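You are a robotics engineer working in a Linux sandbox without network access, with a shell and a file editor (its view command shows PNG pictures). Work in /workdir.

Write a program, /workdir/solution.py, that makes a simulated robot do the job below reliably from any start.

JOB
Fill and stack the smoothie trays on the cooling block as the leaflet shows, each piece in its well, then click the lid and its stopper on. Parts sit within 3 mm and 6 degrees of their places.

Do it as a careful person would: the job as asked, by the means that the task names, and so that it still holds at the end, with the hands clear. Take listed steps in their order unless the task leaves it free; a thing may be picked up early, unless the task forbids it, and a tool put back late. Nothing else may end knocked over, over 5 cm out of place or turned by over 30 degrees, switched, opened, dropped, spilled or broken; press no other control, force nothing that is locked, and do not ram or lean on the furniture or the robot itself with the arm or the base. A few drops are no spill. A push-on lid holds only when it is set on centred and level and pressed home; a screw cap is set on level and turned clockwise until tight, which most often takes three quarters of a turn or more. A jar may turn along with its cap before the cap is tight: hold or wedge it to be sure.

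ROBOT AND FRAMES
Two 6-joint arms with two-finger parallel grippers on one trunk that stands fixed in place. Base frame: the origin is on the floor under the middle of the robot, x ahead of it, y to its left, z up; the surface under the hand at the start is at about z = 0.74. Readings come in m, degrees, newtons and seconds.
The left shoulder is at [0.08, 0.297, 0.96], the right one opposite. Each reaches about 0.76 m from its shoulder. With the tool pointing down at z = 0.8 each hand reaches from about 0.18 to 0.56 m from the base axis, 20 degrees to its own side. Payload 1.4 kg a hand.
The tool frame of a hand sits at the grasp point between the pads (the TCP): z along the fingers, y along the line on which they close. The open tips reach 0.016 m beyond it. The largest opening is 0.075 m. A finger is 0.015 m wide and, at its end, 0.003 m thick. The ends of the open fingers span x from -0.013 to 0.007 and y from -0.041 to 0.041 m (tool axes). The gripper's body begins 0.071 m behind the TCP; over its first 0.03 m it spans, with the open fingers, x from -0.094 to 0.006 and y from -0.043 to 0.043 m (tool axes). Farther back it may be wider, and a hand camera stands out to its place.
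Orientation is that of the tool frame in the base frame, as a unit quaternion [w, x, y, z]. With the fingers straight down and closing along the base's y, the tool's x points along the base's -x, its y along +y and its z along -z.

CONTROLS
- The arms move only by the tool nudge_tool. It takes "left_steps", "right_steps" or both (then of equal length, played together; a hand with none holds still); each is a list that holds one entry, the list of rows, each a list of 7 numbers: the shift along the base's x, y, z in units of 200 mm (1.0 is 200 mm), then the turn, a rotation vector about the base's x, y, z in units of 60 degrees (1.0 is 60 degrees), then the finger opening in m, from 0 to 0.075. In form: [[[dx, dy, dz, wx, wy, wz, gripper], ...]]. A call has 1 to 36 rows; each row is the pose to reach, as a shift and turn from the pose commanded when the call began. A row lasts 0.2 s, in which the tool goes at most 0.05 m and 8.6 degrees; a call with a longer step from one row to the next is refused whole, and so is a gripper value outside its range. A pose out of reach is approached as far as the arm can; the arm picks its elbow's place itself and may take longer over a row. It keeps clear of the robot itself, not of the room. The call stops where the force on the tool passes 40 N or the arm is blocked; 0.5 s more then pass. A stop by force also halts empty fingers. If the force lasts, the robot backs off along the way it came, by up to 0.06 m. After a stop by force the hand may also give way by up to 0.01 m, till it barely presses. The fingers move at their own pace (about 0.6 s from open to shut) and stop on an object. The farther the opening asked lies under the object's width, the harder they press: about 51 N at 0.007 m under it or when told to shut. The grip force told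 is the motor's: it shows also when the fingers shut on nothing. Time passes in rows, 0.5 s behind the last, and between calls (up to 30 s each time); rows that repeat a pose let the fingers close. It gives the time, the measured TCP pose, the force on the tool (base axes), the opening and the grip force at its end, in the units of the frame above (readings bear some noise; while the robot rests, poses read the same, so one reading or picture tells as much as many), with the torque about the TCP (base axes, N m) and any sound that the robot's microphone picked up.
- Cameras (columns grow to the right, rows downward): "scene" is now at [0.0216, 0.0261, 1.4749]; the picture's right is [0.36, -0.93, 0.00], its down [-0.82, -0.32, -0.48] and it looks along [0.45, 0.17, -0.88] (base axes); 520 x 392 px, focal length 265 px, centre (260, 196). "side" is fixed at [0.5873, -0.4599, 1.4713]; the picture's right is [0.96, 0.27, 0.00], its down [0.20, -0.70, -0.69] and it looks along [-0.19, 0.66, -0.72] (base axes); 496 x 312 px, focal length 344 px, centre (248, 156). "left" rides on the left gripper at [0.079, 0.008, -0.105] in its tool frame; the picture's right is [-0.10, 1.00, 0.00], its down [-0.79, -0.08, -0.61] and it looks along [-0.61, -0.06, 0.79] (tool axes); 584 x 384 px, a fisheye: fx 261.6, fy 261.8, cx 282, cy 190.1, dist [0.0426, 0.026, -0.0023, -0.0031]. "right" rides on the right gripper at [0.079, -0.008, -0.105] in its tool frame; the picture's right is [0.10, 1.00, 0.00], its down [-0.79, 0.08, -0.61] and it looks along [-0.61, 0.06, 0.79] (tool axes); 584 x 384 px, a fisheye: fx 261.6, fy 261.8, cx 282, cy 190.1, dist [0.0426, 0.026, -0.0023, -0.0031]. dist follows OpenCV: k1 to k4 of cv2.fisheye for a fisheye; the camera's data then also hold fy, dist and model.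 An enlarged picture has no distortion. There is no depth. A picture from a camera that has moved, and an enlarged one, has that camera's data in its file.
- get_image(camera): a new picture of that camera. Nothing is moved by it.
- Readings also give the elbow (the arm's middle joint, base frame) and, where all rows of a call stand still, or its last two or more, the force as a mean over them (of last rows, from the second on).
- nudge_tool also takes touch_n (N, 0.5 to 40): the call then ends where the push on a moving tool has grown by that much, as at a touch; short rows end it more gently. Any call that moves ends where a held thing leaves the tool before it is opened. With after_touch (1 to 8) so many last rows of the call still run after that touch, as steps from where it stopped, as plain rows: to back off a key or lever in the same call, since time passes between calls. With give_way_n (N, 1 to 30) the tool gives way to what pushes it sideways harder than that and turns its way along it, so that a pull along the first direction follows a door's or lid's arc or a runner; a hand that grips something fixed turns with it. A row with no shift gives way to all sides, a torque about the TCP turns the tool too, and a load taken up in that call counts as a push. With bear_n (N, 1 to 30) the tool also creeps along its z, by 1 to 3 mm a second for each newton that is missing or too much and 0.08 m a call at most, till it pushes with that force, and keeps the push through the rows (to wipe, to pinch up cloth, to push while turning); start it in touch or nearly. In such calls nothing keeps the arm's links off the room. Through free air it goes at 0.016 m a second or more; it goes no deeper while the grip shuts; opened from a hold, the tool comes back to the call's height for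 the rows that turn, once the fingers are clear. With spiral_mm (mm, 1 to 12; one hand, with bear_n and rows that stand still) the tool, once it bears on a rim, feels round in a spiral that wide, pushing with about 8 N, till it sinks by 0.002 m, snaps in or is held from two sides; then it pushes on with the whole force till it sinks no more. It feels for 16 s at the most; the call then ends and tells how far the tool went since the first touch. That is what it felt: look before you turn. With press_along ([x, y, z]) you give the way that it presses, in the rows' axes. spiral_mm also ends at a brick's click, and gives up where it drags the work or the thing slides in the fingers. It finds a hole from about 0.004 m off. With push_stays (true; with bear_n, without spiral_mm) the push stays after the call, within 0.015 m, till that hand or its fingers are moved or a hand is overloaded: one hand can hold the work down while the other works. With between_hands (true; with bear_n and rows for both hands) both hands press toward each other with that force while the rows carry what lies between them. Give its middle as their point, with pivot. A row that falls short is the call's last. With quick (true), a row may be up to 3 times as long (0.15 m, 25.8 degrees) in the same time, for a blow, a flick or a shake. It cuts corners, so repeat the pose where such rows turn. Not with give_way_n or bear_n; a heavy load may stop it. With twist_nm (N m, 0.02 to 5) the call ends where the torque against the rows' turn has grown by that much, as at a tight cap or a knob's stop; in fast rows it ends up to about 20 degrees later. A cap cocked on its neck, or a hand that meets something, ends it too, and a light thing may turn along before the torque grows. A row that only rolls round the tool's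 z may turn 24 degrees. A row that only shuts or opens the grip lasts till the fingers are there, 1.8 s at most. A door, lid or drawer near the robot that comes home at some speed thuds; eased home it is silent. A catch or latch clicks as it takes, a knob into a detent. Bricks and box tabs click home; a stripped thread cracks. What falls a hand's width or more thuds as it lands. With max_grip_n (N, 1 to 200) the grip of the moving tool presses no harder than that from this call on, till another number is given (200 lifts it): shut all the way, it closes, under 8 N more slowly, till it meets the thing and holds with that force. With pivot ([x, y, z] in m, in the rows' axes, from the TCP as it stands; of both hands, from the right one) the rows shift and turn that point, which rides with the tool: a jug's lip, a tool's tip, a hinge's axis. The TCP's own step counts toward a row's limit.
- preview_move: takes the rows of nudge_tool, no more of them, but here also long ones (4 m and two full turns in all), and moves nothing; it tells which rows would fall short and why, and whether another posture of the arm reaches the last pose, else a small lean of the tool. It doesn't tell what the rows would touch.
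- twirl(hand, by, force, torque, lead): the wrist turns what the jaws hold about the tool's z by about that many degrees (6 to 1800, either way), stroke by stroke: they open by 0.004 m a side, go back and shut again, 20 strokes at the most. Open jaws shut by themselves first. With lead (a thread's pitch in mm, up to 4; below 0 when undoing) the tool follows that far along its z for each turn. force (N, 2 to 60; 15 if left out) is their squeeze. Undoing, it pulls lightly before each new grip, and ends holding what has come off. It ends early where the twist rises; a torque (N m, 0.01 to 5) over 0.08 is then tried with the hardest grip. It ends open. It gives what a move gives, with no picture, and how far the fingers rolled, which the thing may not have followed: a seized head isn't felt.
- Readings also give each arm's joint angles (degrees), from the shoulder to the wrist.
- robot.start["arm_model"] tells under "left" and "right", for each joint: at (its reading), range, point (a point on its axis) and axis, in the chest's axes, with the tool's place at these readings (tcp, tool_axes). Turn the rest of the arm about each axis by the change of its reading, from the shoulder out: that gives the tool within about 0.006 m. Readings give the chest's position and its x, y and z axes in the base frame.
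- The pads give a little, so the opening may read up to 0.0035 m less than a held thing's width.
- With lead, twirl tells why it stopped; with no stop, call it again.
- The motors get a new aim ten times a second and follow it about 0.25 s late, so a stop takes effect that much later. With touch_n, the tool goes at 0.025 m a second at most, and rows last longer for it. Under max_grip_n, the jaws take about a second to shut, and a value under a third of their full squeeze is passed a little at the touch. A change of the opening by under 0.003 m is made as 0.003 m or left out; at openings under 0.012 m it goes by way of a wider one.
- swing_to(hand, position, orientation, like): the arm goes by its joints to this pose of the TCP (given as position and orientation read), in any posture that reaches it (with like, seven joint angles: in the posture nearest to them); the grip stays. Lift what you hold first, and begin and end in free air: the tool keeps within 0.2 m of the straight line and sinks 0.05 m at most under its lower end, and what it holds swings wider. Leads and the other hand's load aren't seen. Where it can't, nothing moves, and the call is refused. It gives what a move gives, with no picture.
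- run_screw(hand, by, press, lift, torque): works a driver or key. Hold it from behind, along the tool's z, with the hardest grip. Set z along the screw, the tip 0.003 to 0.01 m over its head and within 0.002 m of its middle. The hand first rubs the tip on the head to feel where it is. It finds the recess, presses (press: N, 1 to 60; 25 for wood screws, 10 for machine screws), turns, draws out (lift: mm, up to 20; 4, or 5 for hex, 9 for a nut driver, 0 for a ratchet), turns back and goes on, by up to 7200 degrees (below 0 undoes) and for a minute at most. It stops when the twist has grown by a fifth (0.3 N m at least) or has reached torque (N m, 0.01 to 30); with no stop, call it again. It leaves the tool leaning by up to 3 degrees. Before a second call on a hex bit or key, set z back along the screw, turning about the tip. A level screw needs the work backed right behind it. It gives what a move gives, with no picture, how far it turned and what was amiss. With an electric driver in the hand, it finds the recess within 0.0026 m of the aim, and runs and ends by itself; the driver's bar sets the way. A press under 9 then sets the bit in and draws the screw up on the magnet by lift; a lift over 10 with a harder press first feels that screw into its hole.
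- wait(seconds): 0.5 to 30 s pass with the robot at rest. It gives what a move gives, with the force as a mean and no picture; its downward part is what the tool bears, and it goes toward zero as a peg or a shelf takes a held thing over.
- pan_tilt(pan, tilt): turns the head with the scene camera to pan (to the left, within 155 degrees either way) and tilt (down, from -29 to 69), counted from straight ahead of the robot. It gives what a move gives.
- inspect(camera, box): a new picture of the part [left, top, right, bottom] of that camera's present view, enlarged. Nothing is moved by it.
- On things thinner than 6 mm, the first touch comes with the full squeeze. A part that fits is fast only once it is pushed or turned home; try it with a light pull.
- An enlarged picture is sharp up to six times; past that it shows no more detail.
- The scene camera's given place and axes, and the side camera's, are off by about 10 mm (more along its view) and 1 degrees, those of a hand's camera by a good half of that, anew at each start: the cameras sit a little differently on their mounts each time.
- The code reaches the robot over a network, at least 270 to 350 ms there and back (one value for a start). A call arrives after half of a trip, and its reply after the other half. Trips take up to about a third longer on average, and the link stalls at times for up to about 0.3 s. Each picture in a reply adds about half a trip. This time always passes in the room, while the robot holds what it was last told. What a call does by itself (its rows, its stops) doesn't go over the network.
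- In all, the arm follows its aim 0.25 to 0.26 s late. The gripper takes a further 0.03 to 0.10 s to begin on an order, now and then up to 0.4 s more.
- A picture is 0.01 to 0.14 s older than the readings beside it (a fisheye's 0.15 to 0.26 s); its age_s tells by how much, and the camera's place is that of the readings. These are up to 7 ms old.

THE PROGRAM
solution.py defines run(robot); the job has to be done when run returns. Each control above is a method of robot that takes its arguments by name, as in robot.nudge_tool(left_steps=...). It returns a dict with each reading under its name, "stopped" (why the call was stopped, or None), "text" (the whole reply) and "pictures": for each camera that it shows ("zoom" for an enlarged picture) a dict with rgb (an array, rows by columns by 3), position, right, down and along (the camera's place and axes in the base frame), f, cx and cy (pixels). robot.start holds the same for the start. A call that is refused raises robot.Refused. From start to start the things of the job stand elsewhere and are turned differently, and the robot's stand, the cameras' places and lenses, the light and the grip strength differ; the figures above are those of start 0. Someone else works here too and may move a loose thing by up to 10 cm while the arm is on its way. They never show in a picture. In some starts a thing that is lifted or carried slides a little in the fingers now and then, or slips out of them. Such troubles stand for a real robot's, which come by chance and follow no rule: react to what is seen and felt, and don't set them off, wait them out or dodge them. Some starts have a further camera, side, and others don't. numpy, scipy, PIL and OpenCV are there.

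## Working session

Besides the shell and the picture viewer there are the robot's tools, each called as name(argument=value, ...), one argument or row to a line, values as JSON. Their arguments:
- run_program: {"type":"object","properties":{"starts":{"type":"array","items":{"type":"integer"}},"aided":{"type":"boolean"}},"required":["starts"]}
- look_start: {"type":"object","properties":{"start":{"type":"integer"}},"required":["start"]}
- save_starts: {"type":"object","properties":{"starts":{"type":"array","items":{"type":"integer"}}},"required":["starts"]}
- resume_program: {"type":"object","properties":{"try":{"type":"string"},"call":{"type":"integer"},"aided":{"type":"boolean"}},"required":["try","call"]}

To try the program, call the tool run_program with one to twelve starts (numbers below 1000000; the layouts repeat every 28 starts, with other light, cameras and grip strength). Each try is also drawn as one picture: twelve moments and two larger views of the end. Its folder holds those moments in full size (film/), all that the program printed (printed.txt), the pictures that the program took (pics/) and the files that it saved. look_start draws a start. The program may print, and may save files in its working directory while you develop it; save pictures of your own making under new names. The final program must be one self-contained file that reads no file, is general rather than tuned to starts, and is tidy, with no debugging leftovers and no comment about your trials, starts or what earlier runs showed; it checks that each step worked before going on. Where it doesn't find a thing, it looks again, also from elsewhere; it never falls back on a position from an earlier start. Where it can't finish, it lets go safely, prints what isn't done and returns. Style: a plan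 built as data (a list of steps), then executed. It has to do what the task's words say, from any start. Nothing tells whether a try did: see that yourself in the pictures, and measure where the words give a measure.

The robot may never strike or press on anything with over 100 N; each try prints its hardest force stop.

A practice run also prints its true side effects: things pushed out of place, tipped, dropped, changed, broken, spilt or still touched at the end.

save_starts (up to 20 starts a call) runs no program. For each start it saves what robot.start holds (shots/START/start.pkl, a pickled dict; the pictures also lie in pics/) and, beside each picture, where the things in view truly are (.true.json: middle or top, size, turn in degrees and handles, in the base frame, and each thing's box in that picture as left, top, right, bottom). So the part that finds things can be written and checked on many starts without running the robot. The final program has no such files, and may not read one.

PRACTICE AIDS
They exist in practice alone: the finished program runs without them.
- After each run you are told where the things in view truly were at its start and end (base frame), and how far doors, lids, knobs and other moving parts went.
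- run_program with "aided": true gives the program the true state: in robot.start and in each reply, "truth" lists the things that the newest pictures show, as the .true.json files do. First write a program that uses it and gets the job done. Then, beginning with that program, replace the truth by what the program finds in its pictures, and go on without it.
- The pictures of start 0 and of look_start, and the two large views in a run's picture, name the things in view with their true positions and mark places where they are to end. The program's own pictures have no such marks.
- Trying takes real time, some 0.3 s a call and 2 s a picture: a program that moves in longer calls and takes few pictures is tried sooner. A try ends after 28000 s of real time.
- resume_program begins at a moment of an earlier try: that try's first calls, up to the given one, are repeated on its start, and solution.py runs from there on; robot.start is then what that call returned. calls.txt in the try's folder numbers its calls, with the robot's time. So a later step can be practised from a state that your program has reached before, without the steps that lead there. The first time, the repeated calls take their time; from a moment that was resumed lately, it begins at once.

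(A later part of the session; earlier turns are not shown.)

```bash
cd /workdir; cat src/g_plan.py src/y_steps.py
```

```text
# ---------------------------------------------------------------- keeping clear and choosing grips

def hand_points(opening):
    """Points on the fingers, palm, camera and wrist, in the tool frame."""
    rails = [[(row[x], side * (opening / 2 + row[y]), row[0]) for row in FINGER]
             for x, y, side in product((1, 2), (3, 4), (1, -1))]
    heights = np.array([0.016, 0.012, 0.007, 0.002, -0.004, -0.01, -0.017, -0.025, -0.034, -0.044, -0.051, -0.058])
    fingers = np.array([[np.interp(-heights, -FINGER[:, 0], column) for column in np.transpose(rail)] for rail in rails])
    fingers = np.concatenate([fingers, (fingers[2:4] + fingers[6:8]) / 2]).transpose(0, 2, 1).reshape(-1, 3)
    palm = list(product(np.linspace(-0.097, 0.01, 6), np.linspace(-0.05, 0.05, 5), [-0.053]))
    wrist = lathe([(0.032, -0.11), (0.035, -0.16), (0.05, -0.2)], 8) - TCP_ASIDE * X
    return np.vstack([fingers, palm, PALM, HAND_CAMERA, wrist, [(0.035, 0, -0.11)]])


class HeightMap:
    """The heights of some solids on the table, widened by several margins."""

    CELL, CORNER, CELLS = 0.0015, np.array([0.1, -0.55]), (560, 960)
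    PENALTIES = {0.0015: 30, 0.003: 2.5, 0.006: 0.8, 0.012: 0.25}

    def __init__(self, solids):
        self.heights = np.full(self.CELLS, TABLE_Z, np.float32)
        for solid in sorted(solids, key=lambda solid: solid[:, 2].max()):
            outline = np.round((solid[:, :2] - self.CORNER) / self.CELL)[:, ::-1].astype(np.int32)
            cv2.fillConvexPoly(self.heights, cv2.convexHull(outline), float(max(solid[:, 2].max(), TABLE_Z)))
        self.widened = []
        for margin in self.PENALTIES:
            cells = round(margin / self.CELL)
            disc = norm(np.mgrid[-cells:cells + 1, -cells:cells + 1], axis=0) < cells - 0.2
            self.widened.append(cv2.dilate(self.heights, disc.astype(np.uint8)).ravel())

    def cells(self, points):
        cells = ((points[..., :2] - self.CORNER) / self.CELL + 0.5).astype(int).clip(0, np.subtract(self.CELLS, 1))
        return cells @ [self.CELLS[1], 1]

    def crowding(self, poses, points):
        """A penalty for each pose that grows as the points come near things."""
        points = transform(poses, points)
        cells = self.cells(points)
        depths = [(heights[cells] - points[..., 2]).max(-1) for heights in self.widened]
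        return sum(penalty * np.clip((depth + 0.002) / 0.003, 0, 1) for penalty, depth in zip(self.PENALTIES.values(), depths))

    def lift_needed(self, poses, points):
        points = transform(poses, points)
        return (self.widened[-1][self.cells(points)] - points[..., 2]).max(-1)


class Terrain(HeightMap):
    """Everything in the room that a hand must keep clear of."""

    def __init__(self, room, without=None):
        solids = [PLATE] + [transform(pose, rectangle(half, 0.011, 0)[0]) for pose, half in room.boards]
        solids += [strip + room.board[:3, 3] for strip in LEAFLET]
        solids += [transform(thing.pose, solid) for thing in room.things if thing is not without for solid in BODIES[thing.kind]]
        super().__init__(solids)
        self.eye, self.relays = room.eye[:3, 3], room.relays

    def free_spots(self, spots, radius):
        """Those of some places that the head sees and around which the table or the board is bare, at that height."""
        cells = self.cells(spots[:, None] + np.vstack([around(0, reach) for reach in np.linspace(0, radius, 4)]))
        low, high = self.heights.ravel()[cells].min(1), self.widened[-1][cells].max(1)
        spots = np.c_[spots[:, :2], high][(high < low + 0.001) & (high < BOARD_Z + 0.001)]
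        rays = spots + np.multiply.outer(np.linspace(0.01, 0.25, 25), self.eye - spots) + around(0, 0.012)[::3, None, None]
        return spots[(self.widened[-1][self.cells(rays)] < rays[..., 2]).all((0, 1))]


Grip = namedtuple("Grip", "width opening force point")
GRIPS = {
    "banana": Grip(0.0302, 0.012, None, 0.0115 * Z),
    "apricot": Grip(0.031, 0.011, 4.0, 0.012 * Z),
    "date": Grip(0.0199, 0.012, None, 0.012 * Z),
    "nut": Grip(0.020, 0.011, 4.0, 0.012 * Z),
    "stopper": Grip(0.014, 0.016, 45, 0.011 * Z),
    "lid": Grip(2 * KNOB_RADIUS, 0.016, 45, 0.0105 * Z),
    **dict.fromkeys(TRAYS, Grip(WALL, 0.019, 45, 0.006 * Z)),
}
LONG_WIDTH, SLANT_WIDTH, FLANGE_WIDTH, OVER_RIDGE = 0.040, 0.0172, 0.022, 0.0025
STEEP, STEEPEST = 43 * DEG, 54 * DEG
LEAN_RANGE = (-26 * DEG, 40 * DEG)
RELAY_COST, CRAMPED_COST, BLOCKED_COST = 5.0, 16.0, 25.0
PRESSED = ("lid", "stopper")
HARD_TO_SEE_ON = {"banana": BOARD_Z, "nut": BOARD_Z, "lid": TABLE_Z}


def upright_lean(held):
    """How far the tool leans, camera side down, when a thing that it holds so is upright."""
    return np.arctan2(-held[:, 2, 0], -held[:, 2, 2])


def holds(thing, aside, over):
    """Ways to hold a thing from above: tool poses in its frame, the widths gripped and how much each is disliked."""
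    kind, width = thing.kind, GRIPS[thing.kind].width
    if kind in TRAYS:
        spots = [(level((along, side * (RIM_HALF[1] - WALL / 2), -0.009)), width, 250 * along ** 2)
                 for side in (1, -1) for along in (-0.06, -0.03, 0, 0.03, 0.06)]
        spots += [(level((side * (RIM_HALF[0] - WALL / 2), along, -0.009), np.pi / 2), width, 0.5 + 250 * along ** 2)
                  for side in (1, -1) for along in (-0.03, 0, 0.03)]
    elif kind in ROUND or kind == "lid":
        rings = {"stopper": [(0.0125, width, 0), (0.002, FLANGE_WIDTH, 4)], "lid": [(0.009, width, 0)]}.get(kind, [(0, width, 0)])
        spots = [(level(height * Z, yaw), *ring) for height, *ring in rings for yaw in np.arange(0, 180, 15) * DEG]
        spots += [(frame(SHAPES[kind].middle, thing.pose[:3, :3].T) @ turn(Z, yaw), FLANGE_WIDTH, 9)
                  for yaw in np.arange(0, 180, 15) * DEG if kind == "stopper" and tilt_of(thing.pose) > TOPPLED / 2]
    else:
        spots = [(np.eye(4), width, 0)] + [(turn(thing.pose[2, :3], yaw * DEG) @ turn(Z, np.pi / 2), LONG_WIDTH, 0.7 + yaw ** 2 / 56)
                                           for yaw in (0, -8, 8, -15, 15, -23, 23)]
        rolls = ((30, 3), (60, 1), (120, 1)) if tilt_of(thing.pose) > TOPPLED / 2 else ((0, 2), (16, 1), (24, 2))
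        spots = spots * (over < 0.004) + [(turn(X, way * roll * DEG), SLANT_WIDTH, dislike) for roll, dislike in rolls for way in (1, -1)]
    skews = np.array([0, -10, 10, -20, 20, -28, 28] if kind in TRAYS else [0, -8, 8] if kind in PIECES else [0]) * DEG
    index, half_turn, skew, lean = np.array(list(product(range(len(spots)), (0, np.pi), skews, np.arange(0, 360, 7.5) * DEG))).T
    places, widths, dislikes = (np.array(column)[index.astype(int)] for column in zip(*spots))
    axes = places @ turn(Z, half_turn)
    taken, held = (axes @ turn(X, angle) @ turn(Y, np.pi - lean) for angle in (skew, skew * (kind not in TRAYS)))
    up = (thing.pose @ taken)[:, 2]
    offset = frame(-GRIPS[kind].point + 0.004 * up[:, :1] * X - np.abs(up[:, 1:2]) * widths[:, None] * 0.3 * Z)
    if kind in PIECES and thing.place[2] > USUAL_TOP["block"] or kind == "stopper" and tilt_of(thing.pose) > TOPPLED:
        over = OVER_RIDGE + over / 2
    offset = offset @ frame(aside * X + over * up[:, :3])
    keep = -up[:, 2] > np.cos(STEEPEST)
    if kind == "stopper":
        keep &= (widths == FLANGE_WIDTH) | (np.abs(upright_lean(held) - 20 * DEG) < 78 * DEG)
    too_high = over + 0.012 * np.abs(up[:, 1]) * (thing.kind in LONG) > 0.009
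    dislikes = dislikes + (skew != 0) * 1.0 + 5 * np.abs(skew) + 5 * (-up[:, 2] < np.cos(STEEP)) + 15 * too_high
    if kind not in SMALL:
        aloft = frame((0.5, 0, 1))
        itself = HeightMap([transform(aloft, solid) for solid in BODIES[kind]])
        dislikes[keep] += itself.crowding(aloft @ (taken @ offset)[keep], hand_points(width + GRIPS[kind].opening))
        keep &= dislikes < BLOCKED_COST
    return (taken @ offset)[keep], (held @ offset)[keep], widths[keep], dislikes[keep]


def pose_costs(arm, terrain, poses, opening):
    """How awkward each tool pose is: its lean, a stretched arm, nearness to limits and to things, and a blocked view."""
    joints = arm.calibration.joints(poses)
    margin = joint_margin(joints)
    costs = np.where(margin > 0, (tilt_of(poses) / (30 * DEG)) ** 2 + 3 * np.exp(-margin.clip(0) / (5 * DEG)), np.inf)
    sight = np.linspace(0.5 * TIPS, arm.calibration.mount[:3, 3], 12)[4:]
    reachable = np.isfinite(costs)
    _, first, back = np.unique(poses[reachable].round(4) + 0.0, axis=0, return_index=True, return_inverse=True)
    crowding = [terrain.crowding(batch, hand_points(opening)) + 0.25 * terrain.crowding(batch, sight)
                for batch in np.array_split(poses[reachable][first], len(first) // 500 + 1)]
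    costs[reachable] += np.concatenate(crowding)[back.ravel()]
    as_read = transform(arm.calibration.base @ forward(joints[reachable]), np.vstack([PALM, HAND_CAMERA]))
    off_plate = (as_read[..., ::2] - [PLATE_EDGE, PLATE_TOP]).max(-1).min(-1)
    costs[reachable] += BLOCKED_COST * ((0.024 - off_plate).clip(0) / 0.016) ** 2
    costs += 0.05 * joints[..., ROLL] ** 2 + 3.5 * np.exp((LOWEST - joints)[..., ELBOW] / (16 * DEG))
    costs += np.exp((joints - HIGHEST)[..., WRIST].clip(max=0) / (10 * DEG))
    return np.where(costs < BLOCKED_COST, costs, np.inf)


def turned_copies(kind, pose):
    """The poses in which a part looks the same."""
    return pose @ turn(Z, np.arange(0, 360, 15 if kind in ROUND else 180) * DEG)


@dataclass(eq=False)
class Grasp:
    """pose: the tool's as it takes the thing; hold: the same in the thing's frame; onward: its cost at the seat, if it is to go there."""
    cost: float
    arm: Arm
    thing: Thing
    pose: np.ndarray
    hold: np.ndarray
    width: float
    onward: float | None
    tries: int = 0

    @property
    def point(self):
        """Where the thing's origin is in the tool frame."""
        return inv(self.hold)[:3, 3]

    @property
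    def opening(self):
        return self.width + GRIPS[self.thing.kind].opening

    @property
    def load(self):
        """Points on the thing in the tool frame, set close along the lower edge of a tray or the lid."""
        points = np.vstack(BODIES[self.thing.kind])
        if self.thing.kind not in SMALL:
            points = np.vstack([points, rectangle(RIM_HALF, 0, points[:, 2].min(), spacing=0.008)[0]])
        return transform(inv(self.hold), points)


def best_hold(shift, arm, terrain, thing, seat, failed, near=None, loyalty=1):
    """The best way for an arm to take a thing: for carrying it to its seat if that can be, else for setting it down."""
    taken, held, widths, costs = holds(thing, *shift)
    poses, onward = thing.pose @ taken, np.full(len(taken), np.inf)
    for width in set(widths):
        rows = widths == width
        costs[rows] += pose_costs(arm, terrain, poses[rows], width + GRIPS[thing.kind].opening)
        rows &= costs < costs.min() + 12
        if rows.any() and seat is not None and not (thing.kind in PIECES and tilt_of(thing.pose) > TOPPLED):
            goals = turned_copies(thing.kind, seat) @ held[rows, None]
            onward[rows] = 1.5 * pose_costs(arm, terrain, goals, width + GRIPS[thing.kind].opening).min(1)
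    relayed = any(norm(place - thing.place) < 0.03 for place, _ in terrain.relays)
    onward += (thing.kind in PRESSED) * (tilt_of(held) / (24 * DEG)) ** 4
    onward += np.select([widths == GRIPS[thing.kind].width, (widths == LONG_WIDTH) & relayed], [0, 8], np.inf)
    for pose in failed:
        shifts, spins = difference(poses, pose)
        costs += 1.5 * (norm(shifts, axis=1) < 0.02) * np.exp(-(norm(spins, axis=1) / (30 * DEG)) ** 2)
    if near is not None:
        shifts, spins = difference(poses, near)
        costs += loyalty * (np.tanh(norm(shifts, axis=1) / 0.1) + np.tanh(norm(spins, axis=1) / (20 * DEG)))
    upright = upright_lean(held)
    relay = RELAY_COST + np.minimum(7 * np.abs(upright - upright.clip(*LEAN_RANGE)) + 12 * np.abs(held[:, 2, 1]), 11)
    passed_on = arm.side == "left" or relayed
    relay += np.inf if thing.kind in TRAYS else 2 * RELAY_COST * (passed_on and tilt_of(thing.pose) < 10 * DEG)
    best = np.argmin(costs + np.minimum(onward, relay))
    return Grasp(costs[best] + min(onward[best], relay[best]), arm, thing, poses[best], held[best], widths[best],
                 onward[best] if onward[best] < relay[best] else None)


def best_grasp(arm, terrain, thing, *terms):
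    """The best grasp by a thing's middle or, where there is no room for that, a little beside or above it."""
    grasps = [best_hold((0, 0), arm, terrain, thing, *terms)]
    if thing.kind in SMALL and grasps[0].cost > CRAMPED_COST:
        shifts = list(product((0, 0.0035, -0.0035), (0, 0.003))) + [(0, 0.006), (0, 0.0085)] * (thing.kind in LONG)
        for shift in shifts[1:]:
            grasps.append(best_hold(shift, arm, terrain, thing, *terms))
            grasps[-1].cost += 1000 * norm(shift)
    return min(grasps, key=lambda grasp: grasp.cost)


def relay_poses(grasp, room):
    """Poses in which a part can be set down for the left arm, upright or nearer to that, else as it lay; and their costs."""
    kind, up, terrain = grasp.thing.kind, grasp.thing.pose[2, :3], Terrain(room)
    size = SHAPES[kind].radius
    ahead, across = np.arange(room.table_edge + 0.06 + size / 2, 0.52, 0.012), np.arange(-0.16, 0.7 if kind in TRAYS else 0.3, 0.012)
    grid = np.array(list(product(ahead, across, [0])))
    spots, costs = [], []
    for radius, cramped in ((0.032, 0), (0.02, 1), (0.01, 3)):
        free = terrain.free_spots(grid, radius + size / 2)
        awkward = sum(((norm((free - ARM_BASES[side])[:, :2], axis=1) - 0.43) / 0.08) ** 2 for side in {"left", grasp.arm.side})
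        awkward = awkward + 1.5 * (np.abs(free[:, 2] - HARD_TO_SEE_ON.get(kind, 0)) < 0.005)
        awkward = awkward + 2 * np.exp((0.12 + size - norm((free - room.top.place)[:, :2], axis=1)) / 0.04)
        for index in np.argsort(awkward):
            if len(spots) < 5 + 2 * cramped and all(norm(free[index] - spot) > 0.03 for spot in spots):
                spots, costs = [*spots, free[index]], [*costs, awkward[index] + cramped]
    leans = [lean * DEG for lean in (0, 15, 30, 42, 60)[:4 if kind in ROUND else 5] if not lean or up[2] < np.cos((lean + 30) * DEG)]
    leans += [np.arccos(up[2])] if up[2] < np.cos(15 * DEG) else []
    index, lean, yaw = np.reshape(list(product(range(len(spots)), leans, np.arange(0, 360, 15) * DEG)), (-1, 3)).T
    poses = turn(Z, yaw) @ turn(unit(np.cross(up, Z)), lean)
    poses[:, :3, 3] = np.reshape(spots, (-1, 3))[index.astype(int)] + drop_of(kind, poses)[:, None] * Z
    facing_the_arm = (unit((poses[:, :3, 3] - ARM_BASES["left"])[:, :2]) * poses[:, :2, 2]).sum(1) ** 2
    no_gain = (lean > 0) & (np.cos(lean) < up[2] + 0.01)
    unsteady = np.minimum((lean / (22 if kind in ROUND else 12) / DEG) ** 2, 6) + lean
    in_the_way = np.where(terrain.lift_needed(poses, np.vstack(BODIES[kind])) > 0.003, np.inf, 0)
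    costs = np.array(costs)[index.astype(int)] + unsteady + 8 * no_gain + 2 * facing_the_arm + in_the_way
    return np.array([*poses, grasp.thing.pose]), np.r_[costs, BLOCKED_COST]


Step = namedtuple("Step", "action part onto well")


def seat_of(step, base):
    """Where a step's part belongs, for the pose of what it goes onto."""
    return well_seat(base, step.well, step.part) if step.well else base @ frame(RISE.get(step.part, KNOB_HEIGHT) * Z)

# ---------------------------------------------------------------- the plan

# What the leaflet shows in each tray's wells, from the bottom tray up.
FILLINGS = {
    "yellow tray": {"long 1": "date", "long 2": "date", "middle": "banana", "round 1": "banana", "round 2": "banana"},
    "green tray": {"long 1": "nut", "long 2": "nut", "middle": "apricot", "round 1": "banana", "round 2": "banana"},
    "pink tray": {"long 1": "date", "long 2": "date", "middle": "banana", "round 1": "apricot", "round 2": "apricot"},
}
TRIES = 18


def make_plan():
    plan, below = [], "block"
    for tray, filling in FILLINGS.items():
        plan += [Step("stack", tray, below, None)] + [Step("fill", piece, tray, well) for well, piece in filling.items()]
        below = tray
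    return plan + [Step("close", "lid", below, None), Step("plug", "stopper", "lid", None)]


def describe(step):
    return f"{step.part} in the {step.onto} ({step.well})" if step.well else f"{step.part} on the {step.onto}"


def carry_out(worker, plan):
    """Work through the plan, looking before every try at what is done. Returns the steps that are left."""
    todo, tries = plan, Counter()
    while todo and tries[todo[0]] <= TRIES:
        try:
            worker.recover()
            if not worker.ready:
                worker.get_ready()
            worker.survey()
            if not worker.held:
                todo = [step for step in plan if not worker.is_done(step, step not in todo)]
            if todo and not tries[todo[0]]:
                worker.start_afresh()
            if todo and tries[todo[0]] < TRIES:
                worker.attempt(plan, todo)
        except (Setback, ValueError, worker.robot.Refused) as setback:
            print(f"{describe(todo[0])}: {setback}")
        tries.update(todo[:1])
    return todo


def run(robot):
    worker = Worker(robot)
    left = [describe(step) for step in carry_out(worker, make_plan())] + ["a level stack"] * worker.room.askew
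    worker.leave()
    print("Not done: " + "; ".join(left) if left else "All steps are done.")
```

```bash
cd /workdir; sed -n 1,260p src/h_skills.py
```

```text
# ---------------------------------------------------------------- handling

CLEARANCE, HOVER, LET_GO = 0.045, 0.04, 0.0025
SEEKING = np.vstack([0 * X, 0 * X, around(0, 0.0015)[[0, 6, 3, 9]], 0 * X, around(0, 0.0028)[[0, 6, 2, 8, 4, 10]]])
TIPPING, INSET, EASING = 0.006, 0.004, 0.0015
CORNERS = np.array(list(product((1, -1), (1, -1), [0])))
PLAY = {**dict.fromkeys(PIECES, np.array([0.0015, 0.0007, 0.0006, 4 * DEG, 6 * DEG, 6 * DEG])),
        "stopper": np.array([0.003, 0.0007, 0.003, 3 * DEG, 14 * DEG, 6 * DEG]),
        **dict.fromkeys((*TRAYS, "lid"), freedom(0.006, 4, 4))}
TOURS = {"left": [("pink tray", 20), ("yellow tray", 70), ("green tray", -70), ("lid", -40), ("lid", 60)],
         "right": [("lid", -70), ("lid", 0), ("lid", 70)]}
SIGHTING_ERROR = np.diag(freedom(0.0008, 0.2, 0.2) ** 2)


class Worker:
    """The two arms and the head, and what they can do together."""

    def __init__(self, robot):
        self.robot = robot
        self.arms = [Arm(robot, side) for side in ARM_BASES]
        self.room = Room(robot)
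        self.ready, self.held, self.step, self.clicked = False, None, None, set()
        self.start_afresh()

    def start_afresh(self):
        """Forget what was learnt from the tries at the last step."""
        self.tried, self.felt_thin, self.misses, self.correction = [], [], 0, np.zeros(3)

    def get_ready(self):
        """Calibrate the cameras and the arms; an arm once more if a part that it went by was moved meanwhile."""
        for arm in self.arms:
            arm.anchor()
            arm.glide(np.linspace(arm.motors, arm.PARKED[arm.side], 20), 0.042)
            arm.find_mount()
        self.room.survey_flats()
        self.room.level_camera()
        self.survey()
        for arm in self.arms:
            for _ in range(3):
                marks = self.room.all(*dict(TOURS[arm.side]))
                self.calibrate(arm)
                self.survey()
                if all(any(apart(mark.kind, mark.pose, now.pose) < 0.003 for now in self.room.all(mark.kind)) for mark in marks):
                    break
        self.ready = True

    def survey(self):
        """Clear the head's view and look over the table, or with a full hand only at the stack."""
        if self.held:
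            self.stand_by()
            self.room.follow_stack()
        else:
            for arm in self.arms:
                self.park(arm)
            self.room.survey_flats(self.clicked)
            self.room.survey_small()

    def travel(self, arm, goal, terrain, load=(), **options):
        """Go to some joint angles: straight up, well over all that is in the way (a moving arm sags), and straight down."""
        points = np.vstack([hand_points(arm.gap), hand_points(max(arm.opening, arm.gap)), *load])
        line = np.linspace(arm.motors, goal, int(np.abs(goal - arm.motors).max() / DEG) + 2)
        lift = np.zeros(len(line))
        for _ in range(3):
            lift += (terrain.lift_needed(arm.calibration.tool(raised(line, lift)), points) + CLEARANCE).clip(0)
            lift = np.minimum(np.maximum.accumulate(lift), np.maximum.accumulate(lift[::-1])[::-1])
        lift = ndimage.uniform_filter1d(ndimage.maximum_filter1d(lift, 17), 15, mode="nearest")
        path = [raised(line[0], np.linspace(0, lift[0], 8)), raised(line, lift), raised(goal, np.linspace(lift[-1], 0, 8))]
        climb = [0.011 if load else 0.018] * 8
        arm.glide(np.vstack(path), np.r_[climb, [0.04] * len(line), climb], **options)

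    def hover(self, arm, pose, load=()):
        """With the other arm out of the way, go to just over a tool pose and anchor the arm for the fine moves that follow."""
        self.park(next(other for other in self.arms if other is not arm))
        self.travel(arm, raised(arm.calibration.joints(pose), HOVER), Terrain(self.room), load)
        if joint_margin(arm.motors) > 0:
            with suppress(self.robot.Refused):
                arm.anchor()

    def park(self, arm):
        if np.abs(arm.motors - arm.PARKED[arm.side]).max() > 15 * DEG:
            self.travel(arm, arm.PARKED[arm.side], Terrain(self.room), hold=1)

    def vantage(self, arm, place, roll):
        """Joint angles from which the hand camera sees a place well, with the wrist rolled about so."""
        offset = place - ARM_BASES[arm.side]
        azimuth, distance = np.arctan2(offset[1], offset[0]), norm(offset[:2])
        lean, back, rolls = np.array(list(product(np.arange(0, 55, 5) * DEG, np.arange(0, 0.35, 0.02), (roll, roll / 2)))).T
        poses = level(place, azimuth) @ frame(np.outer(-back, X) + 0.095 * Z) @ turn(Y, np.pi - lean) @ turn(Z, rolls)
        joints = arm.calibration.joints(poses)
        seen = (inv(poses @ arm.calibration.mount) @ [*place, 1])[:, :3]
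        off_axis = np.arccos(unit(seen) @ unit(np.array([0, -0.25, 1])))
        return joints[np.argmin(5 * norm(seen, axis=1) + 2 * off_axis ** 2 + 0.3 * lean + 0.3 * np.abs(rolls - roll)
                                + 100 * (joint_margin(joints) < 2 * DEG))]

    def calibrate(self, arm):
        """Learn an arm's errors by looking from several sides at parts that the head has measured."""
        arm.calibration = Calibration(ARM_BASES[arm.side], arm.calibration.mount)
        terrain, cast_known = Terrain(self.room), False
        for kind, roll in TOURS[arm.side]:
            for thing in self.room.all(kind):
                self.travel(arm, self.vantage(arm, thing.place, roll * DEG), terrain)
                view = arm.look(around(thing.place, 0.14))
                if not cast_known:
                    view.cast = arm.camera.cast = cast_like(view, self.room.overview)
                    cast_known = True
                found = Fit(thing.pose, 0, None)
                for shift in (0 * X, *around(0, 0.025)[::2]):
                    if found.support < 0.55:
                        again = fit([view], SHAPES[kind], moved(thing.pose, shift), freedom(0.02, 5, 5), 0.025)
                        found = max(found, again, key=support_of)
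                if found.support > 0.4:
                    arm.calibration.learn(arm.links, inv(view.pose) @ found.pose, thing.pose, SIGHTING_ERROR + 9 * found.covariance)

    def stand_by(self):
        """Take the held thing to the side of the stack."""
        grasp, arm = self.held, self.held.arm
        aside = self.room.top.place - ARM_BASES[arm.side]
        joints = np.array([0, 33, 85, 62, 0, 0]) * DEG
        joints[AZIMUTH] = np.arctan2(aside[1], aside[0]) + (42 if arm.side == "left" else -42) * DEG
        joints[ROLL] = arm.motors[ROLL]
        terrain, points = Terrain(self.room), np.vstack([hand_points(arm.gap), grasp.load])
        lift = terrain.lift_needed(arm.calibration.tool(joints), points) + 0.025
        self.travel(arm, raised(joints, max(lift, 0)), terrain, [grasp.load])

    def sight(self, arm, thing, other_views=()):
        """A resting thing's pose as the arm's own camera sees it."""
        room, shape = self.room, SHAPES[thing.kind]
        view = arm.look(around(thing.place, shape.radius + 0.024))
        if thing.kind in SMALL:
            shift = room.spotted(room.without_walls(view, thing.place), thing)
            thing.pose = thing.pose if shift is None else moved(thing.pose, shift)
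            may_lie_flat = thing.kind not in LONG or all(norm(thing.place - place) > 0.018 for place in self.felt_thin)
            found = resting_pose([view, *other_views], thing, room.floors(thing.place), may_lie_flat)
            if found.support < (0.55 if shift is None else 0.35):
                room.phantoms.append((thing.kind, thing.place))
                raise Setback(f"the {thing.kind} is no longer where it was")
        else:
            found = fit([view], shape, thing.pose, freedom(0.004, 0.7, 1), 0.008)
            if found.support < (0.22 if thing is room.top else 0.35):
                raise Setback(f"the {thing.kind} does not look as it did")
        return room.top_up(found.pose) if thing.kind in PIECES else found.pose

    def check_hold(self):
        """Measure with the hand camera how the held thing lies in the fingers. Returns the view."""
        grasp, arm, kind = self.held, self.held.arm, self.held.thing.kind
        place = transform(arm.tool, grasp.point)
        view = arm.look(around(place, SHAPES[kind].radius + 0.015))
        if kind in PIECES:
            self.room.without_walls(view, place)
        eye, view.pose = view.pose, inv(arm.tool) @ view.pose
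        found = fit([view], SHAPES[kind], inv(grasp.hold), PLAY[kind], 0.006 if kind in SMALL else 0.012)
        if found.support < 0.3:
            grasp.onward = None
            raise Setback(f"the {kind} is not in the hand as it should be")
        grasp.hold, view.pose = inv(found.pose), eye
        return view

    def watch_hold(self):
        """Measure with the head where the held tray or lid is, which also takes up what the arm is off by."""
        self.check_hold()
        grasp, thing = self.held, self.held.thing
        expected = grasp.arm.tool @ inv(grasp.hold)
        view = self.room.look(around(expected[:3, 3] - 0.015 * Z, 0.125))
        found = fit([view], SHAPES[thing.kind], expected, freedom(0.003, 1, 1.5, KNOWN_HEIGHT if thing.kind == "lid" else 0.002), 0.008)
        if found.support > 0.25:
            grasp.hold = inv(found.pose) @ grasp.arm.tool
        return view, grasp.arm.tool @ inv(grasp.hold)

    def choose(self, things, seat):
        """The handiest grasp on any of some things."""
        grasps = []
        for thing in sorted(things, key=lambda thing: norm(thing.place - self.room.top.place)):
            terrain, tries = Terrain(self.room, thing), sum(norm(pose[:3, 3] - thing.place) < 0.03 for pose in self.tried)
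            for arm in self.arms:
                grasps.append(best_grasp(arm, terrain, thing, seat, self.tried))
                grasps[-1].cost += 2 * tries
                if grasps[-1].cost < 2.5:
                    return grasps[-1]
        best = min(grasps, key=lambda grasp: grasp.cost)
        if np.isinf(best.cost):
            raise Setback(f"no {best.thing.kind} is within reach")
        return best

    def choose_roughly(self, things, seat):
        """A first grasp on things seen from afar, which may lie higher than they seem to."""
        for _ in range(3):
            with suppress(Setback):
                return self.choose(things, seat)
            for thing in things:
                thing.pose = moved(thing.pose, 0.006 * unit(self.room.eye[:3, 3] - thing.place))
        return self.choose(things, seat)

    def approach(self, grasp, seat):
        """Hover over a thing and look at it again from close by, till the grasp planned from there holds good."""
        room, thing, failed = self.room, grasp.thing, self.tried
        head_views = [room.without_walls(room.look(around(thing.place, 0.03)), thing.place)] if thing.kind in SMALL else []
        head_views = [view for view in head_views if room.spotted(view, thing) is not None]
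        for attempt in range(4):
            arm, planned, grasp.arm.opening = grasp.arm, grasp, grasp.opening
            self.tried = [*failed, planned.pose]
            self.hover(arm, planned.pose)
            thing.pose = self.sight(arm, thing, head_views)
            grasp = best_grasp(arm, Terrain(self.room, thing), thing, seat, failed, planned.pose, 1 + 2 * attempt)
            shift, spin = difference(grasp.pose, planned.pose)
            if grasp.cost > planned.cost + 10:
                grasp = self.choose([thing], seat)
            elif norm(shift) < 0.012 and norm(spin) < (20 + 5 * attempt) * DEG:
                return grasp
        raise Setback(f"no steady grasp was found for the {thing.kind}")

    def grip_fault(self, grasp):
        """What the shut fingers' gap and force show to be amiss. A long piece on its side looks flat, but is thinner."""
        arm, thing = grasp.arm, grasp.thing
        if thing.kind == "stopper" and arm.gap > 0.016:
            grasp.width, grasp.onward = FLANGE_WIDTH, None
        if abs(arm.gap + 0.0015 - grasp.width) > (0.0022 if thing.kind in TRAYS else 0.005) or arm.grip_force < 2 * NO_GRIP:
            return f"the fingers did not close on the {thing.kind}"
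        if thing.kind in LONG and tilt_of(thing.pose) < 10 * DEG and arm.gap < 0.0178 < grasp.width:
            self.felt_thin.append(thing.place)
            return f"the {thing.kind} lies on its side"
        return None

    def pick(self, grasp, seat):
        grasp = self.approach(grasp, seat)
        arm, thing, grip = grasp.arm, grasp.thing, GRIPS[grasp.thing.kind]
        arm.opening = grasp.opening
        arm.poise(grasp.pose, grip.point, 0.019)
        arm.settle(moved(grasp.pose, 0.017 * Z), grip.point, 0.0025, rounds=3)
        if arm.settle(grasp.pose, grip.point, 0.001, rounds=3) > 0.004:
            arm.rise(0.02)
            raise Setback(f"the fingers did not get round the {thing.kind}")
        arm.settle(grasp.pose, grip.point, 0.001, rounds=2)
        arm.shut(grip.force, max(grasp.width + 0.002 * (tilt_of(thing.pose) > 15 * DEG), grip.width))
        if fault := self.grip_fault(grasp):
            arm.open(grasp.opening)
            arm.rise(0.02)
            raise Setback(fault)
        grasp.hold = grasp.hold @ frame((transform(inv(grasp.pose) @ arm.tool, grip.point) - grip.point) * [1, 0, 1])
        self.held, self.felt_thin, arm.clicked = grasp, [], False
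        self.room.things.remove(thing)
        arm.rise(0.02)
        if thing.kind not in SMALL:
            self.draw_clear()
        self.check_hold()

    def draw_clear(self):
        """Draw the held tray or lid away from the stack, if it is so close beside it that it could be caught on the way up."""
        grasp, arm = self.held, self.held.arm
        shifts = np.vstack([0 * X, *(around(0, reach) for reach in (0.012, 0.025, 0.04))])
        joints = shifted(arm.motors, shifts)
        poses = arm.calibration.tool(joints)
        load = transform(inv(self.room.top.pose) @ poses, grasp.load)
        gaps = np.where(load[..., 2] < 0, (np.abs(load[..., :2]) - RIM_HALF).max(-1), np.inf).min(-1)
        costs = Terrain(self.room).crowding(poses, np.vstack([hand_points(arm.gap), grasp.load])) + 5 * norm(shifts, axis=1)
        best = np.argmin(costs + 40 * (0.02 - gaps).clip(0) + 2 * norm(difference(poses, arm.tool)[1], axis=1))
        if gaps[0] < min(0.02, gaps[best]) and not self.room.on_stack(grasp.thing):
            grasp.pose, grasp.thing.pose = moved(grasp.pose, shifts[best]), moved(grasp.thing.pose, shifts[best])
            arm.glide(np.linspace(arm.motors, joints[best], 4), 0.005)
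```

```bash
cd /workdir; sed -n 261,500p src/h_skills.py
```

```text
    def handiest(self, goals, costs=0):
        """The best of some goal poses for the held thing, unless it has shifted so in the fingers that none will do."""
        grasp = self.held
        poses = moved(goals @ grasp.hold, LET_GO * (grasp.thing.kind in PIECES) * Z)
        costs = costs + pose_costs(grasp.arm, Terrain(self.room), poses, grasp.opening)
        if not costs.min() < (grasp.onward or np.inf) + 7:
            grasp.onward = None
            raise Setback(f"the {grasp.thing.kind} can't be put down as it is held")
        return goals[costs.argmin()]

    def carry(self, goals, costs=0):
        """Take the held thing to just over the handiest of some goal poses, and return that one."""
        grasp, goal = self.held, self.handiest(goals, costs)
        self.hover(grasp.arm, goal @ grasp.hold, [grasp.load])
        return goal

    def lower(self, goal, height, tolerance, rounds=5, foot=(0, 0, 0)):
        """Creep until the held thing, or a given point of it, is at a height over its goal. Returns the miss."""
        grasp = self.held
        radius = max(SHAPES[grasp.thing.kind].radius, 0.02)
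        return grasp.arm.settle(moved(goal @ grasp.hold, height * Z), transform(inv(grasp.hold), foot), tolerance, rounds, radius)

    def release(self):
        grasp, self.held = self.held, None
        self.room.things.append(Thing(grasp.thing.kind, grasp.arm.tool @ inv(grasp.hold)))
        grasp.arm.open(grasp.opening)
        grasp.arm.rise(0.018)

    def set_down(self):
        """Put the held part where the left arm can take it well."""
        grasp, thing, self.held.onward = self.held, self.held.thing, None
        goal = self.carry(*relay_poses(grasp, self.room))
        self.room.relays.append((goal[:3, 3], np.cross(goal[:3, :3] @ np.cross(thing.pose[2, :3], Z), Z)))
        with suppress(Setback):
            self.check_hold()
        grasp.arm.poise(goal @ grasp.hold, grasp.point, 0.012)
        self.lower(goal, 0.002 * (thing.kind != "stopper"), 0.0015, rounds=3)
        self.release()

    def put_back(self):
        """Let go of the held thing where it was taken."""
        grasp, arm = self.held, self.held.arm
        self.hover(arm, grasp.pose, [grasp.load])
        arm.poise(grasp.pose, TIPS, 0.005)
        self.release()

    def aim(self, seat):
        """A seat's pose as the holding hand's camera sees it."""
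        top, arm = self.room.top, self.held.arm
        seen = inv(arm.calibration.camera(arm.links)) @ self.sight(arm, top)
        arm.calibration.learn(arm.links, seen, top.pose, 2 * SIGHTING_ERROR)
        self.check_hold()
        return arm.calibration.camera(arm.links) @ seen @ inv(top.pose) @ seat

    def fill(self, seat):
        """Lay the held piece into its well, with the fingertips kept just clear of the well's ridge."""
        grasp, arm, miss = self.held, self.held.arm, 0
        for height, tolerance, rounds in ((0.007, 0.002, 2), (LET_GO, 0.0009, 4), (LET_GO, 0.0009, 6)):
            goal = moved(self.aim(seat), self.correction)
            self.handiest(seat[None])
            shift, spin = difference(goal @ grasp.hold, arm.tool)
            if norm(shift) > 0.02 or norm(spin) > 5 * DEG:
                arm.poise(goal @ grasp.hold, grasp.point, 0.013)
            ridge = WELL_RIDGE_Z - WELL_FLOOR_Z - drop_of(grasp.thing.kind, np.eye(4))
            clear = ridge + 0.0025 - transform(grasp.hold, np.vstack(finger_solids(arm.gap)))[:, 2].min()
            miss = self.lower(goal, max(height, clear) + 0.0012 * (miss > 1.5), tolerance, rounds) / tolerance
        if miss > 3:
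            raise Setback(f"the {grasp.thing.kind} did not get down into its well")
        self.release()

    def nest(self, seat):
        """Dip a corner of the held tray or lid into the rim below, draw it against that rim's walls and lay it level."""
        grasp, arm, kind, top = self.held, self.held.arm, self.held.thing.kind, self.room.top
        view, pose = self.watch_hold()
        view.hidden = view.cover([np.vstack(BODIES[kind])], pose)
        below = fit([view], SHAPES[top.kind], top.pose, freedom(0.003, 0.1, 1, 0.0003), 0.004)
        if below.support < 0.2 or norm(difference(below.pose, top.pose)[0]) > 0.005:
            raise Setback(f"the {top.kind} is no longer where it was")
        corner = CORNERS[np.argsort(-CORNERS @ grasp.hold[:3, 3])[self.misses % 2]]
        self.misses += 1
        foot = corner * [*RIM_HALF - WALL, 0] - drop_of(kind, np.eye(4)) * Z
        tipped = seat @ frame(foot, rotation(np.cross(Z, corner * TIPPING / [*2 * RIM_HALF, 1]))) @ frame(-foot)
        outward = seat[:3, :3] @ corner
        arm.poise(tipped @ grasp.hold, transform(inv(grasp.hold), foot), 0.017)
        self.lower(moved(tipped, -INSET * outward), 0.010, 0.002, 3, foot)
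        self.watch_hold()
        self.lower(moved(tipped, -INSET * outward), FOOT[kind] - 0.004, 0.001, 4, foot)
        self.lower(tipped, FOOT[kind] - 0.004, 0.001, 1, foot)
        arm.push(arm.motors, transform(inv(grasp.hold), foot), 1.6 * outward)
        shift = (transform(arm.tool @ inv(grasp.hold), foot) - transform(seat, foot)) * [1, 1, 0]
        target = moved(seat, shift) @ grasp.hold
        arm.push(arm.calibration.joints(target), TIPS, outward - 6 * Z)
        return target, outward

    def stack(self, seat):
        """Nest the held tray, and ease it back from the walls to the middle of the rim below."""
        grasp, arm = self.held, self.held.arm
        target, outward = self.nest(seat)
        arm.push(arm.calibration.joints(target), TIPS, 0 * Z)
        self.lower(moved(arm.tool @ inv(grasp.hold), -EASING * outward), 0.001, 0.0005, 4)
        self.release()

    def click_home(self, target):
        """Press the held part down, and let go of it once it has clicked."""
        grasp, kind = self.held, self.held.thing.kind
        grasp.arm.press(target, grasp.point)
        if not grasp.arm.clicked:
            grasp.arm.rise(0.015)
            raise Setback(f"the {kind} did not click")
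        self.clicked.add(kind)
        self.release()

    def close(self, seat):
        self.click_home(self.nest(seat)[0])

    def sight_hole(self, goal):
        """The mouth of the lid's hole, measured in the same close view as the held stopper."""
        view, grasp = self.check_hold(), self.held
        stopper = view.cover(BODIES["stopper"], grasp.arm.tool @ inv(grasp.hold))
        view.hidden |= ndimage.binary_dilation(stopper, iterations=6)
        return fit([view], KNOB, goal, freedom(0.002, 0.1, 0.01), 0.003).pose

    def plug(self, seat):
        """Put the held stopper's peg into the lid's hole, aiming a little differently after each miss, and press it home."""
        grasp, arm, goal, peg = self.held, self.held.arm, self.aim(seat), FOOT["stopper"]
        for _ in range(4):
            arm.poise(goal @ grasp.hold, grasp.point, peg + 0.010)
            self.lower(goal, peg + 0.004, 0.0015, 3, -peg * Z)
            aside = SEEKING[self.misses % len(SEEKING)] - arm.drift(grasp.point, 0.002)
            self.misses += 1
            goal = self.sight_hole(goal)
            self.lower(moved(goal, aside), peg + 0.002, 0.0004, 8, -peg * Z)
            arm.dip()
            goal = self.sight_hole(goal)
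            tip = transform(inv(goal) @ arm.tool @ inv(grasp.hold), -peg * Z)
            if tip[2] < -0.0022 or arm.clicked:
                return self.click_home(goal @ grasp.hold)
            arm.rise(0.012)
        raise Setback("the stopper missed its hole")

    def recover(self):
        """After a setback: get the arms in hand again, and open any fingers that have nothing left to hold."""
        grasp = self.held
        if grasp and grasp.arm.clicked:
            self.clicked.add(grasp.thing.kind)
            self.held = None
        elif grasp:
            grasp.arm.rest(hold=5)
            if grasp.arm.gap < max(0.3 * grasp.width, grasp.width - 0.008) or grasp.arm.grip_force < NO_GRIP:
                self.held = None
        for arm in self.arms:
            if arm.shut_from and not self.held:
                arm.open(arm.shut_from)
            arm.back_off()

    def leave(self):
        """Put back what is held and take the hands away."""
        for _ in range(3):
            with suppress(Setback, self.robot.Refused):
                self.recover()
                if self.held:
                    self.put_back()
        for arm in self.arms:
            with suppress(Setback, self.robot.Refused):
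                self.park(arm)

    def is_done(self, step, was_done):
        room = self.room
        if step.action != "fill":
            return step.part in (room.stacked if step.action == "stack" else self.clicked)
        if step.onto != room.top.kind:
            return step.onto in room.stacked
        return was_done if room.covered else room.sits(step.part, seat_of(step, room.top.pose), 1.2 if was_done else 1.0)

    def search(self, kind):
        """Look for a missing part with the head turned other ways, then with the hand cameras behind the stack."""
        room, found = self.room, self.room.search(kind)
        for arm, way in product(self.arms, around(0, 0.13)[::3]) if kind in SMALL else ():
            if not found:
                place = (room.top.place + way) * [1, 1, 0] + BOARD_Z * Z
                self.survey()
                self.travel(arm, raised(self.vantage(arm, place, 0), 0.13), Terrain(room))
                seen = room.find_small(arm.look(around(place, 0.15)), expected=True)
                found = [thing for thing in seen if thing.kind == kind and thing.support > SURE and norm(thing.place - place) < 0.16]
        room.things = distinct(found + room.things)
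        return [thing for thing in found if thing in room.things]

    def look_into_stack(self):
        """Look behind the top tray's walls, where the head does not see, with a hand camera."""
        room, arm = self.room, self.arms[0]
        for roll in (-90, 90):
            self.travel(arm, self.vantage(arm, room.top.place + 0.02 * Z, roll * DEG), Terrain(room))
            found = distinct(room.find_on_stack(arm.look(around(room.top.place, 0.115)))[1])
            room.things += [thing for thing in found if all(norm(thing.place - other.place) > 0.019 for other in room.all(*PIECES))]

    def fetch(self, plan, todo):
        """Pick up the part for the next step, but before that any piece that lies astray on the stack."""
        room, top = self.room, self.room.top
        seats = {step: seat_of(step, top.pose) for step in plan if step.onto == top.kind}
        taken = [(step.part, seat[:3, 3]) for step, seat in seats.items() if step.well and step not in todo]

        def loose(kinds, support):
            return [thing for thing in room.all(*kinds) if thing.support > support
                    and not any(kind == thing.kind and norm(thing.place - place) < 0.012 for kind, place in taken)]

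        missing = any(len(loose([kind], SURE)) < sum(step.part == kind for step in todo) for kind in PIECES)
        if missing and top.kind in TRAYS and not room.covered:
            self.look_into_stack()
        things = [] if room.covered else list(filter(room.on_stack, loose(PIECES, SURE)))[:1]
        if things:
            self.step = min((step for step in seats if step in todo and step.part == things[0].kind),
                            key=lambda step: norm(seats[step][:3, 3] - things[0].place), default=None)
            miss = (things[0].place - seats.get(self.step, top.pose)[:3, 3])
            if norm(miss) < 0.005:
                self.correction = (self.correction - miss * [0.4, 0.4, 0]).clip(-0.0015, 0.0015)
        else:
            self.step, kind = todo[0], todo[0].part
            things = (loose([kind], SURE) or self.search(kind) or loose([kind], LIKELY))[:sum(step.part == kind for step in todo)]
            if not things:
                raise Setback(f"no {kind} is in sight")
        self.pick(self.choose_roughly(things, seats.get(self.step)), seats.get(self.step))

    def attempt(self, plan, todo):
        """One try at getting on with the steps that are still to do."""
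        if not self.held:
            self.fetch(plan, todo)
            if not self.room.top.support:
                self.survey()
        self.held.tries += 1
        if self.room.askew and self.held.thing.kind not in SMALL:
            self.set_down()
        elif self.held.onward and self.held.tries <= 3:
            seats = turned_copies(self.step.part, seat_of(self.step, self.room.top.pose))
            getattr(self, self.step.action)(self.carry(seats))
        elif self.held.thing.kind in TRAYS:
            self.put_back()
        else:
            self.set_down()
```

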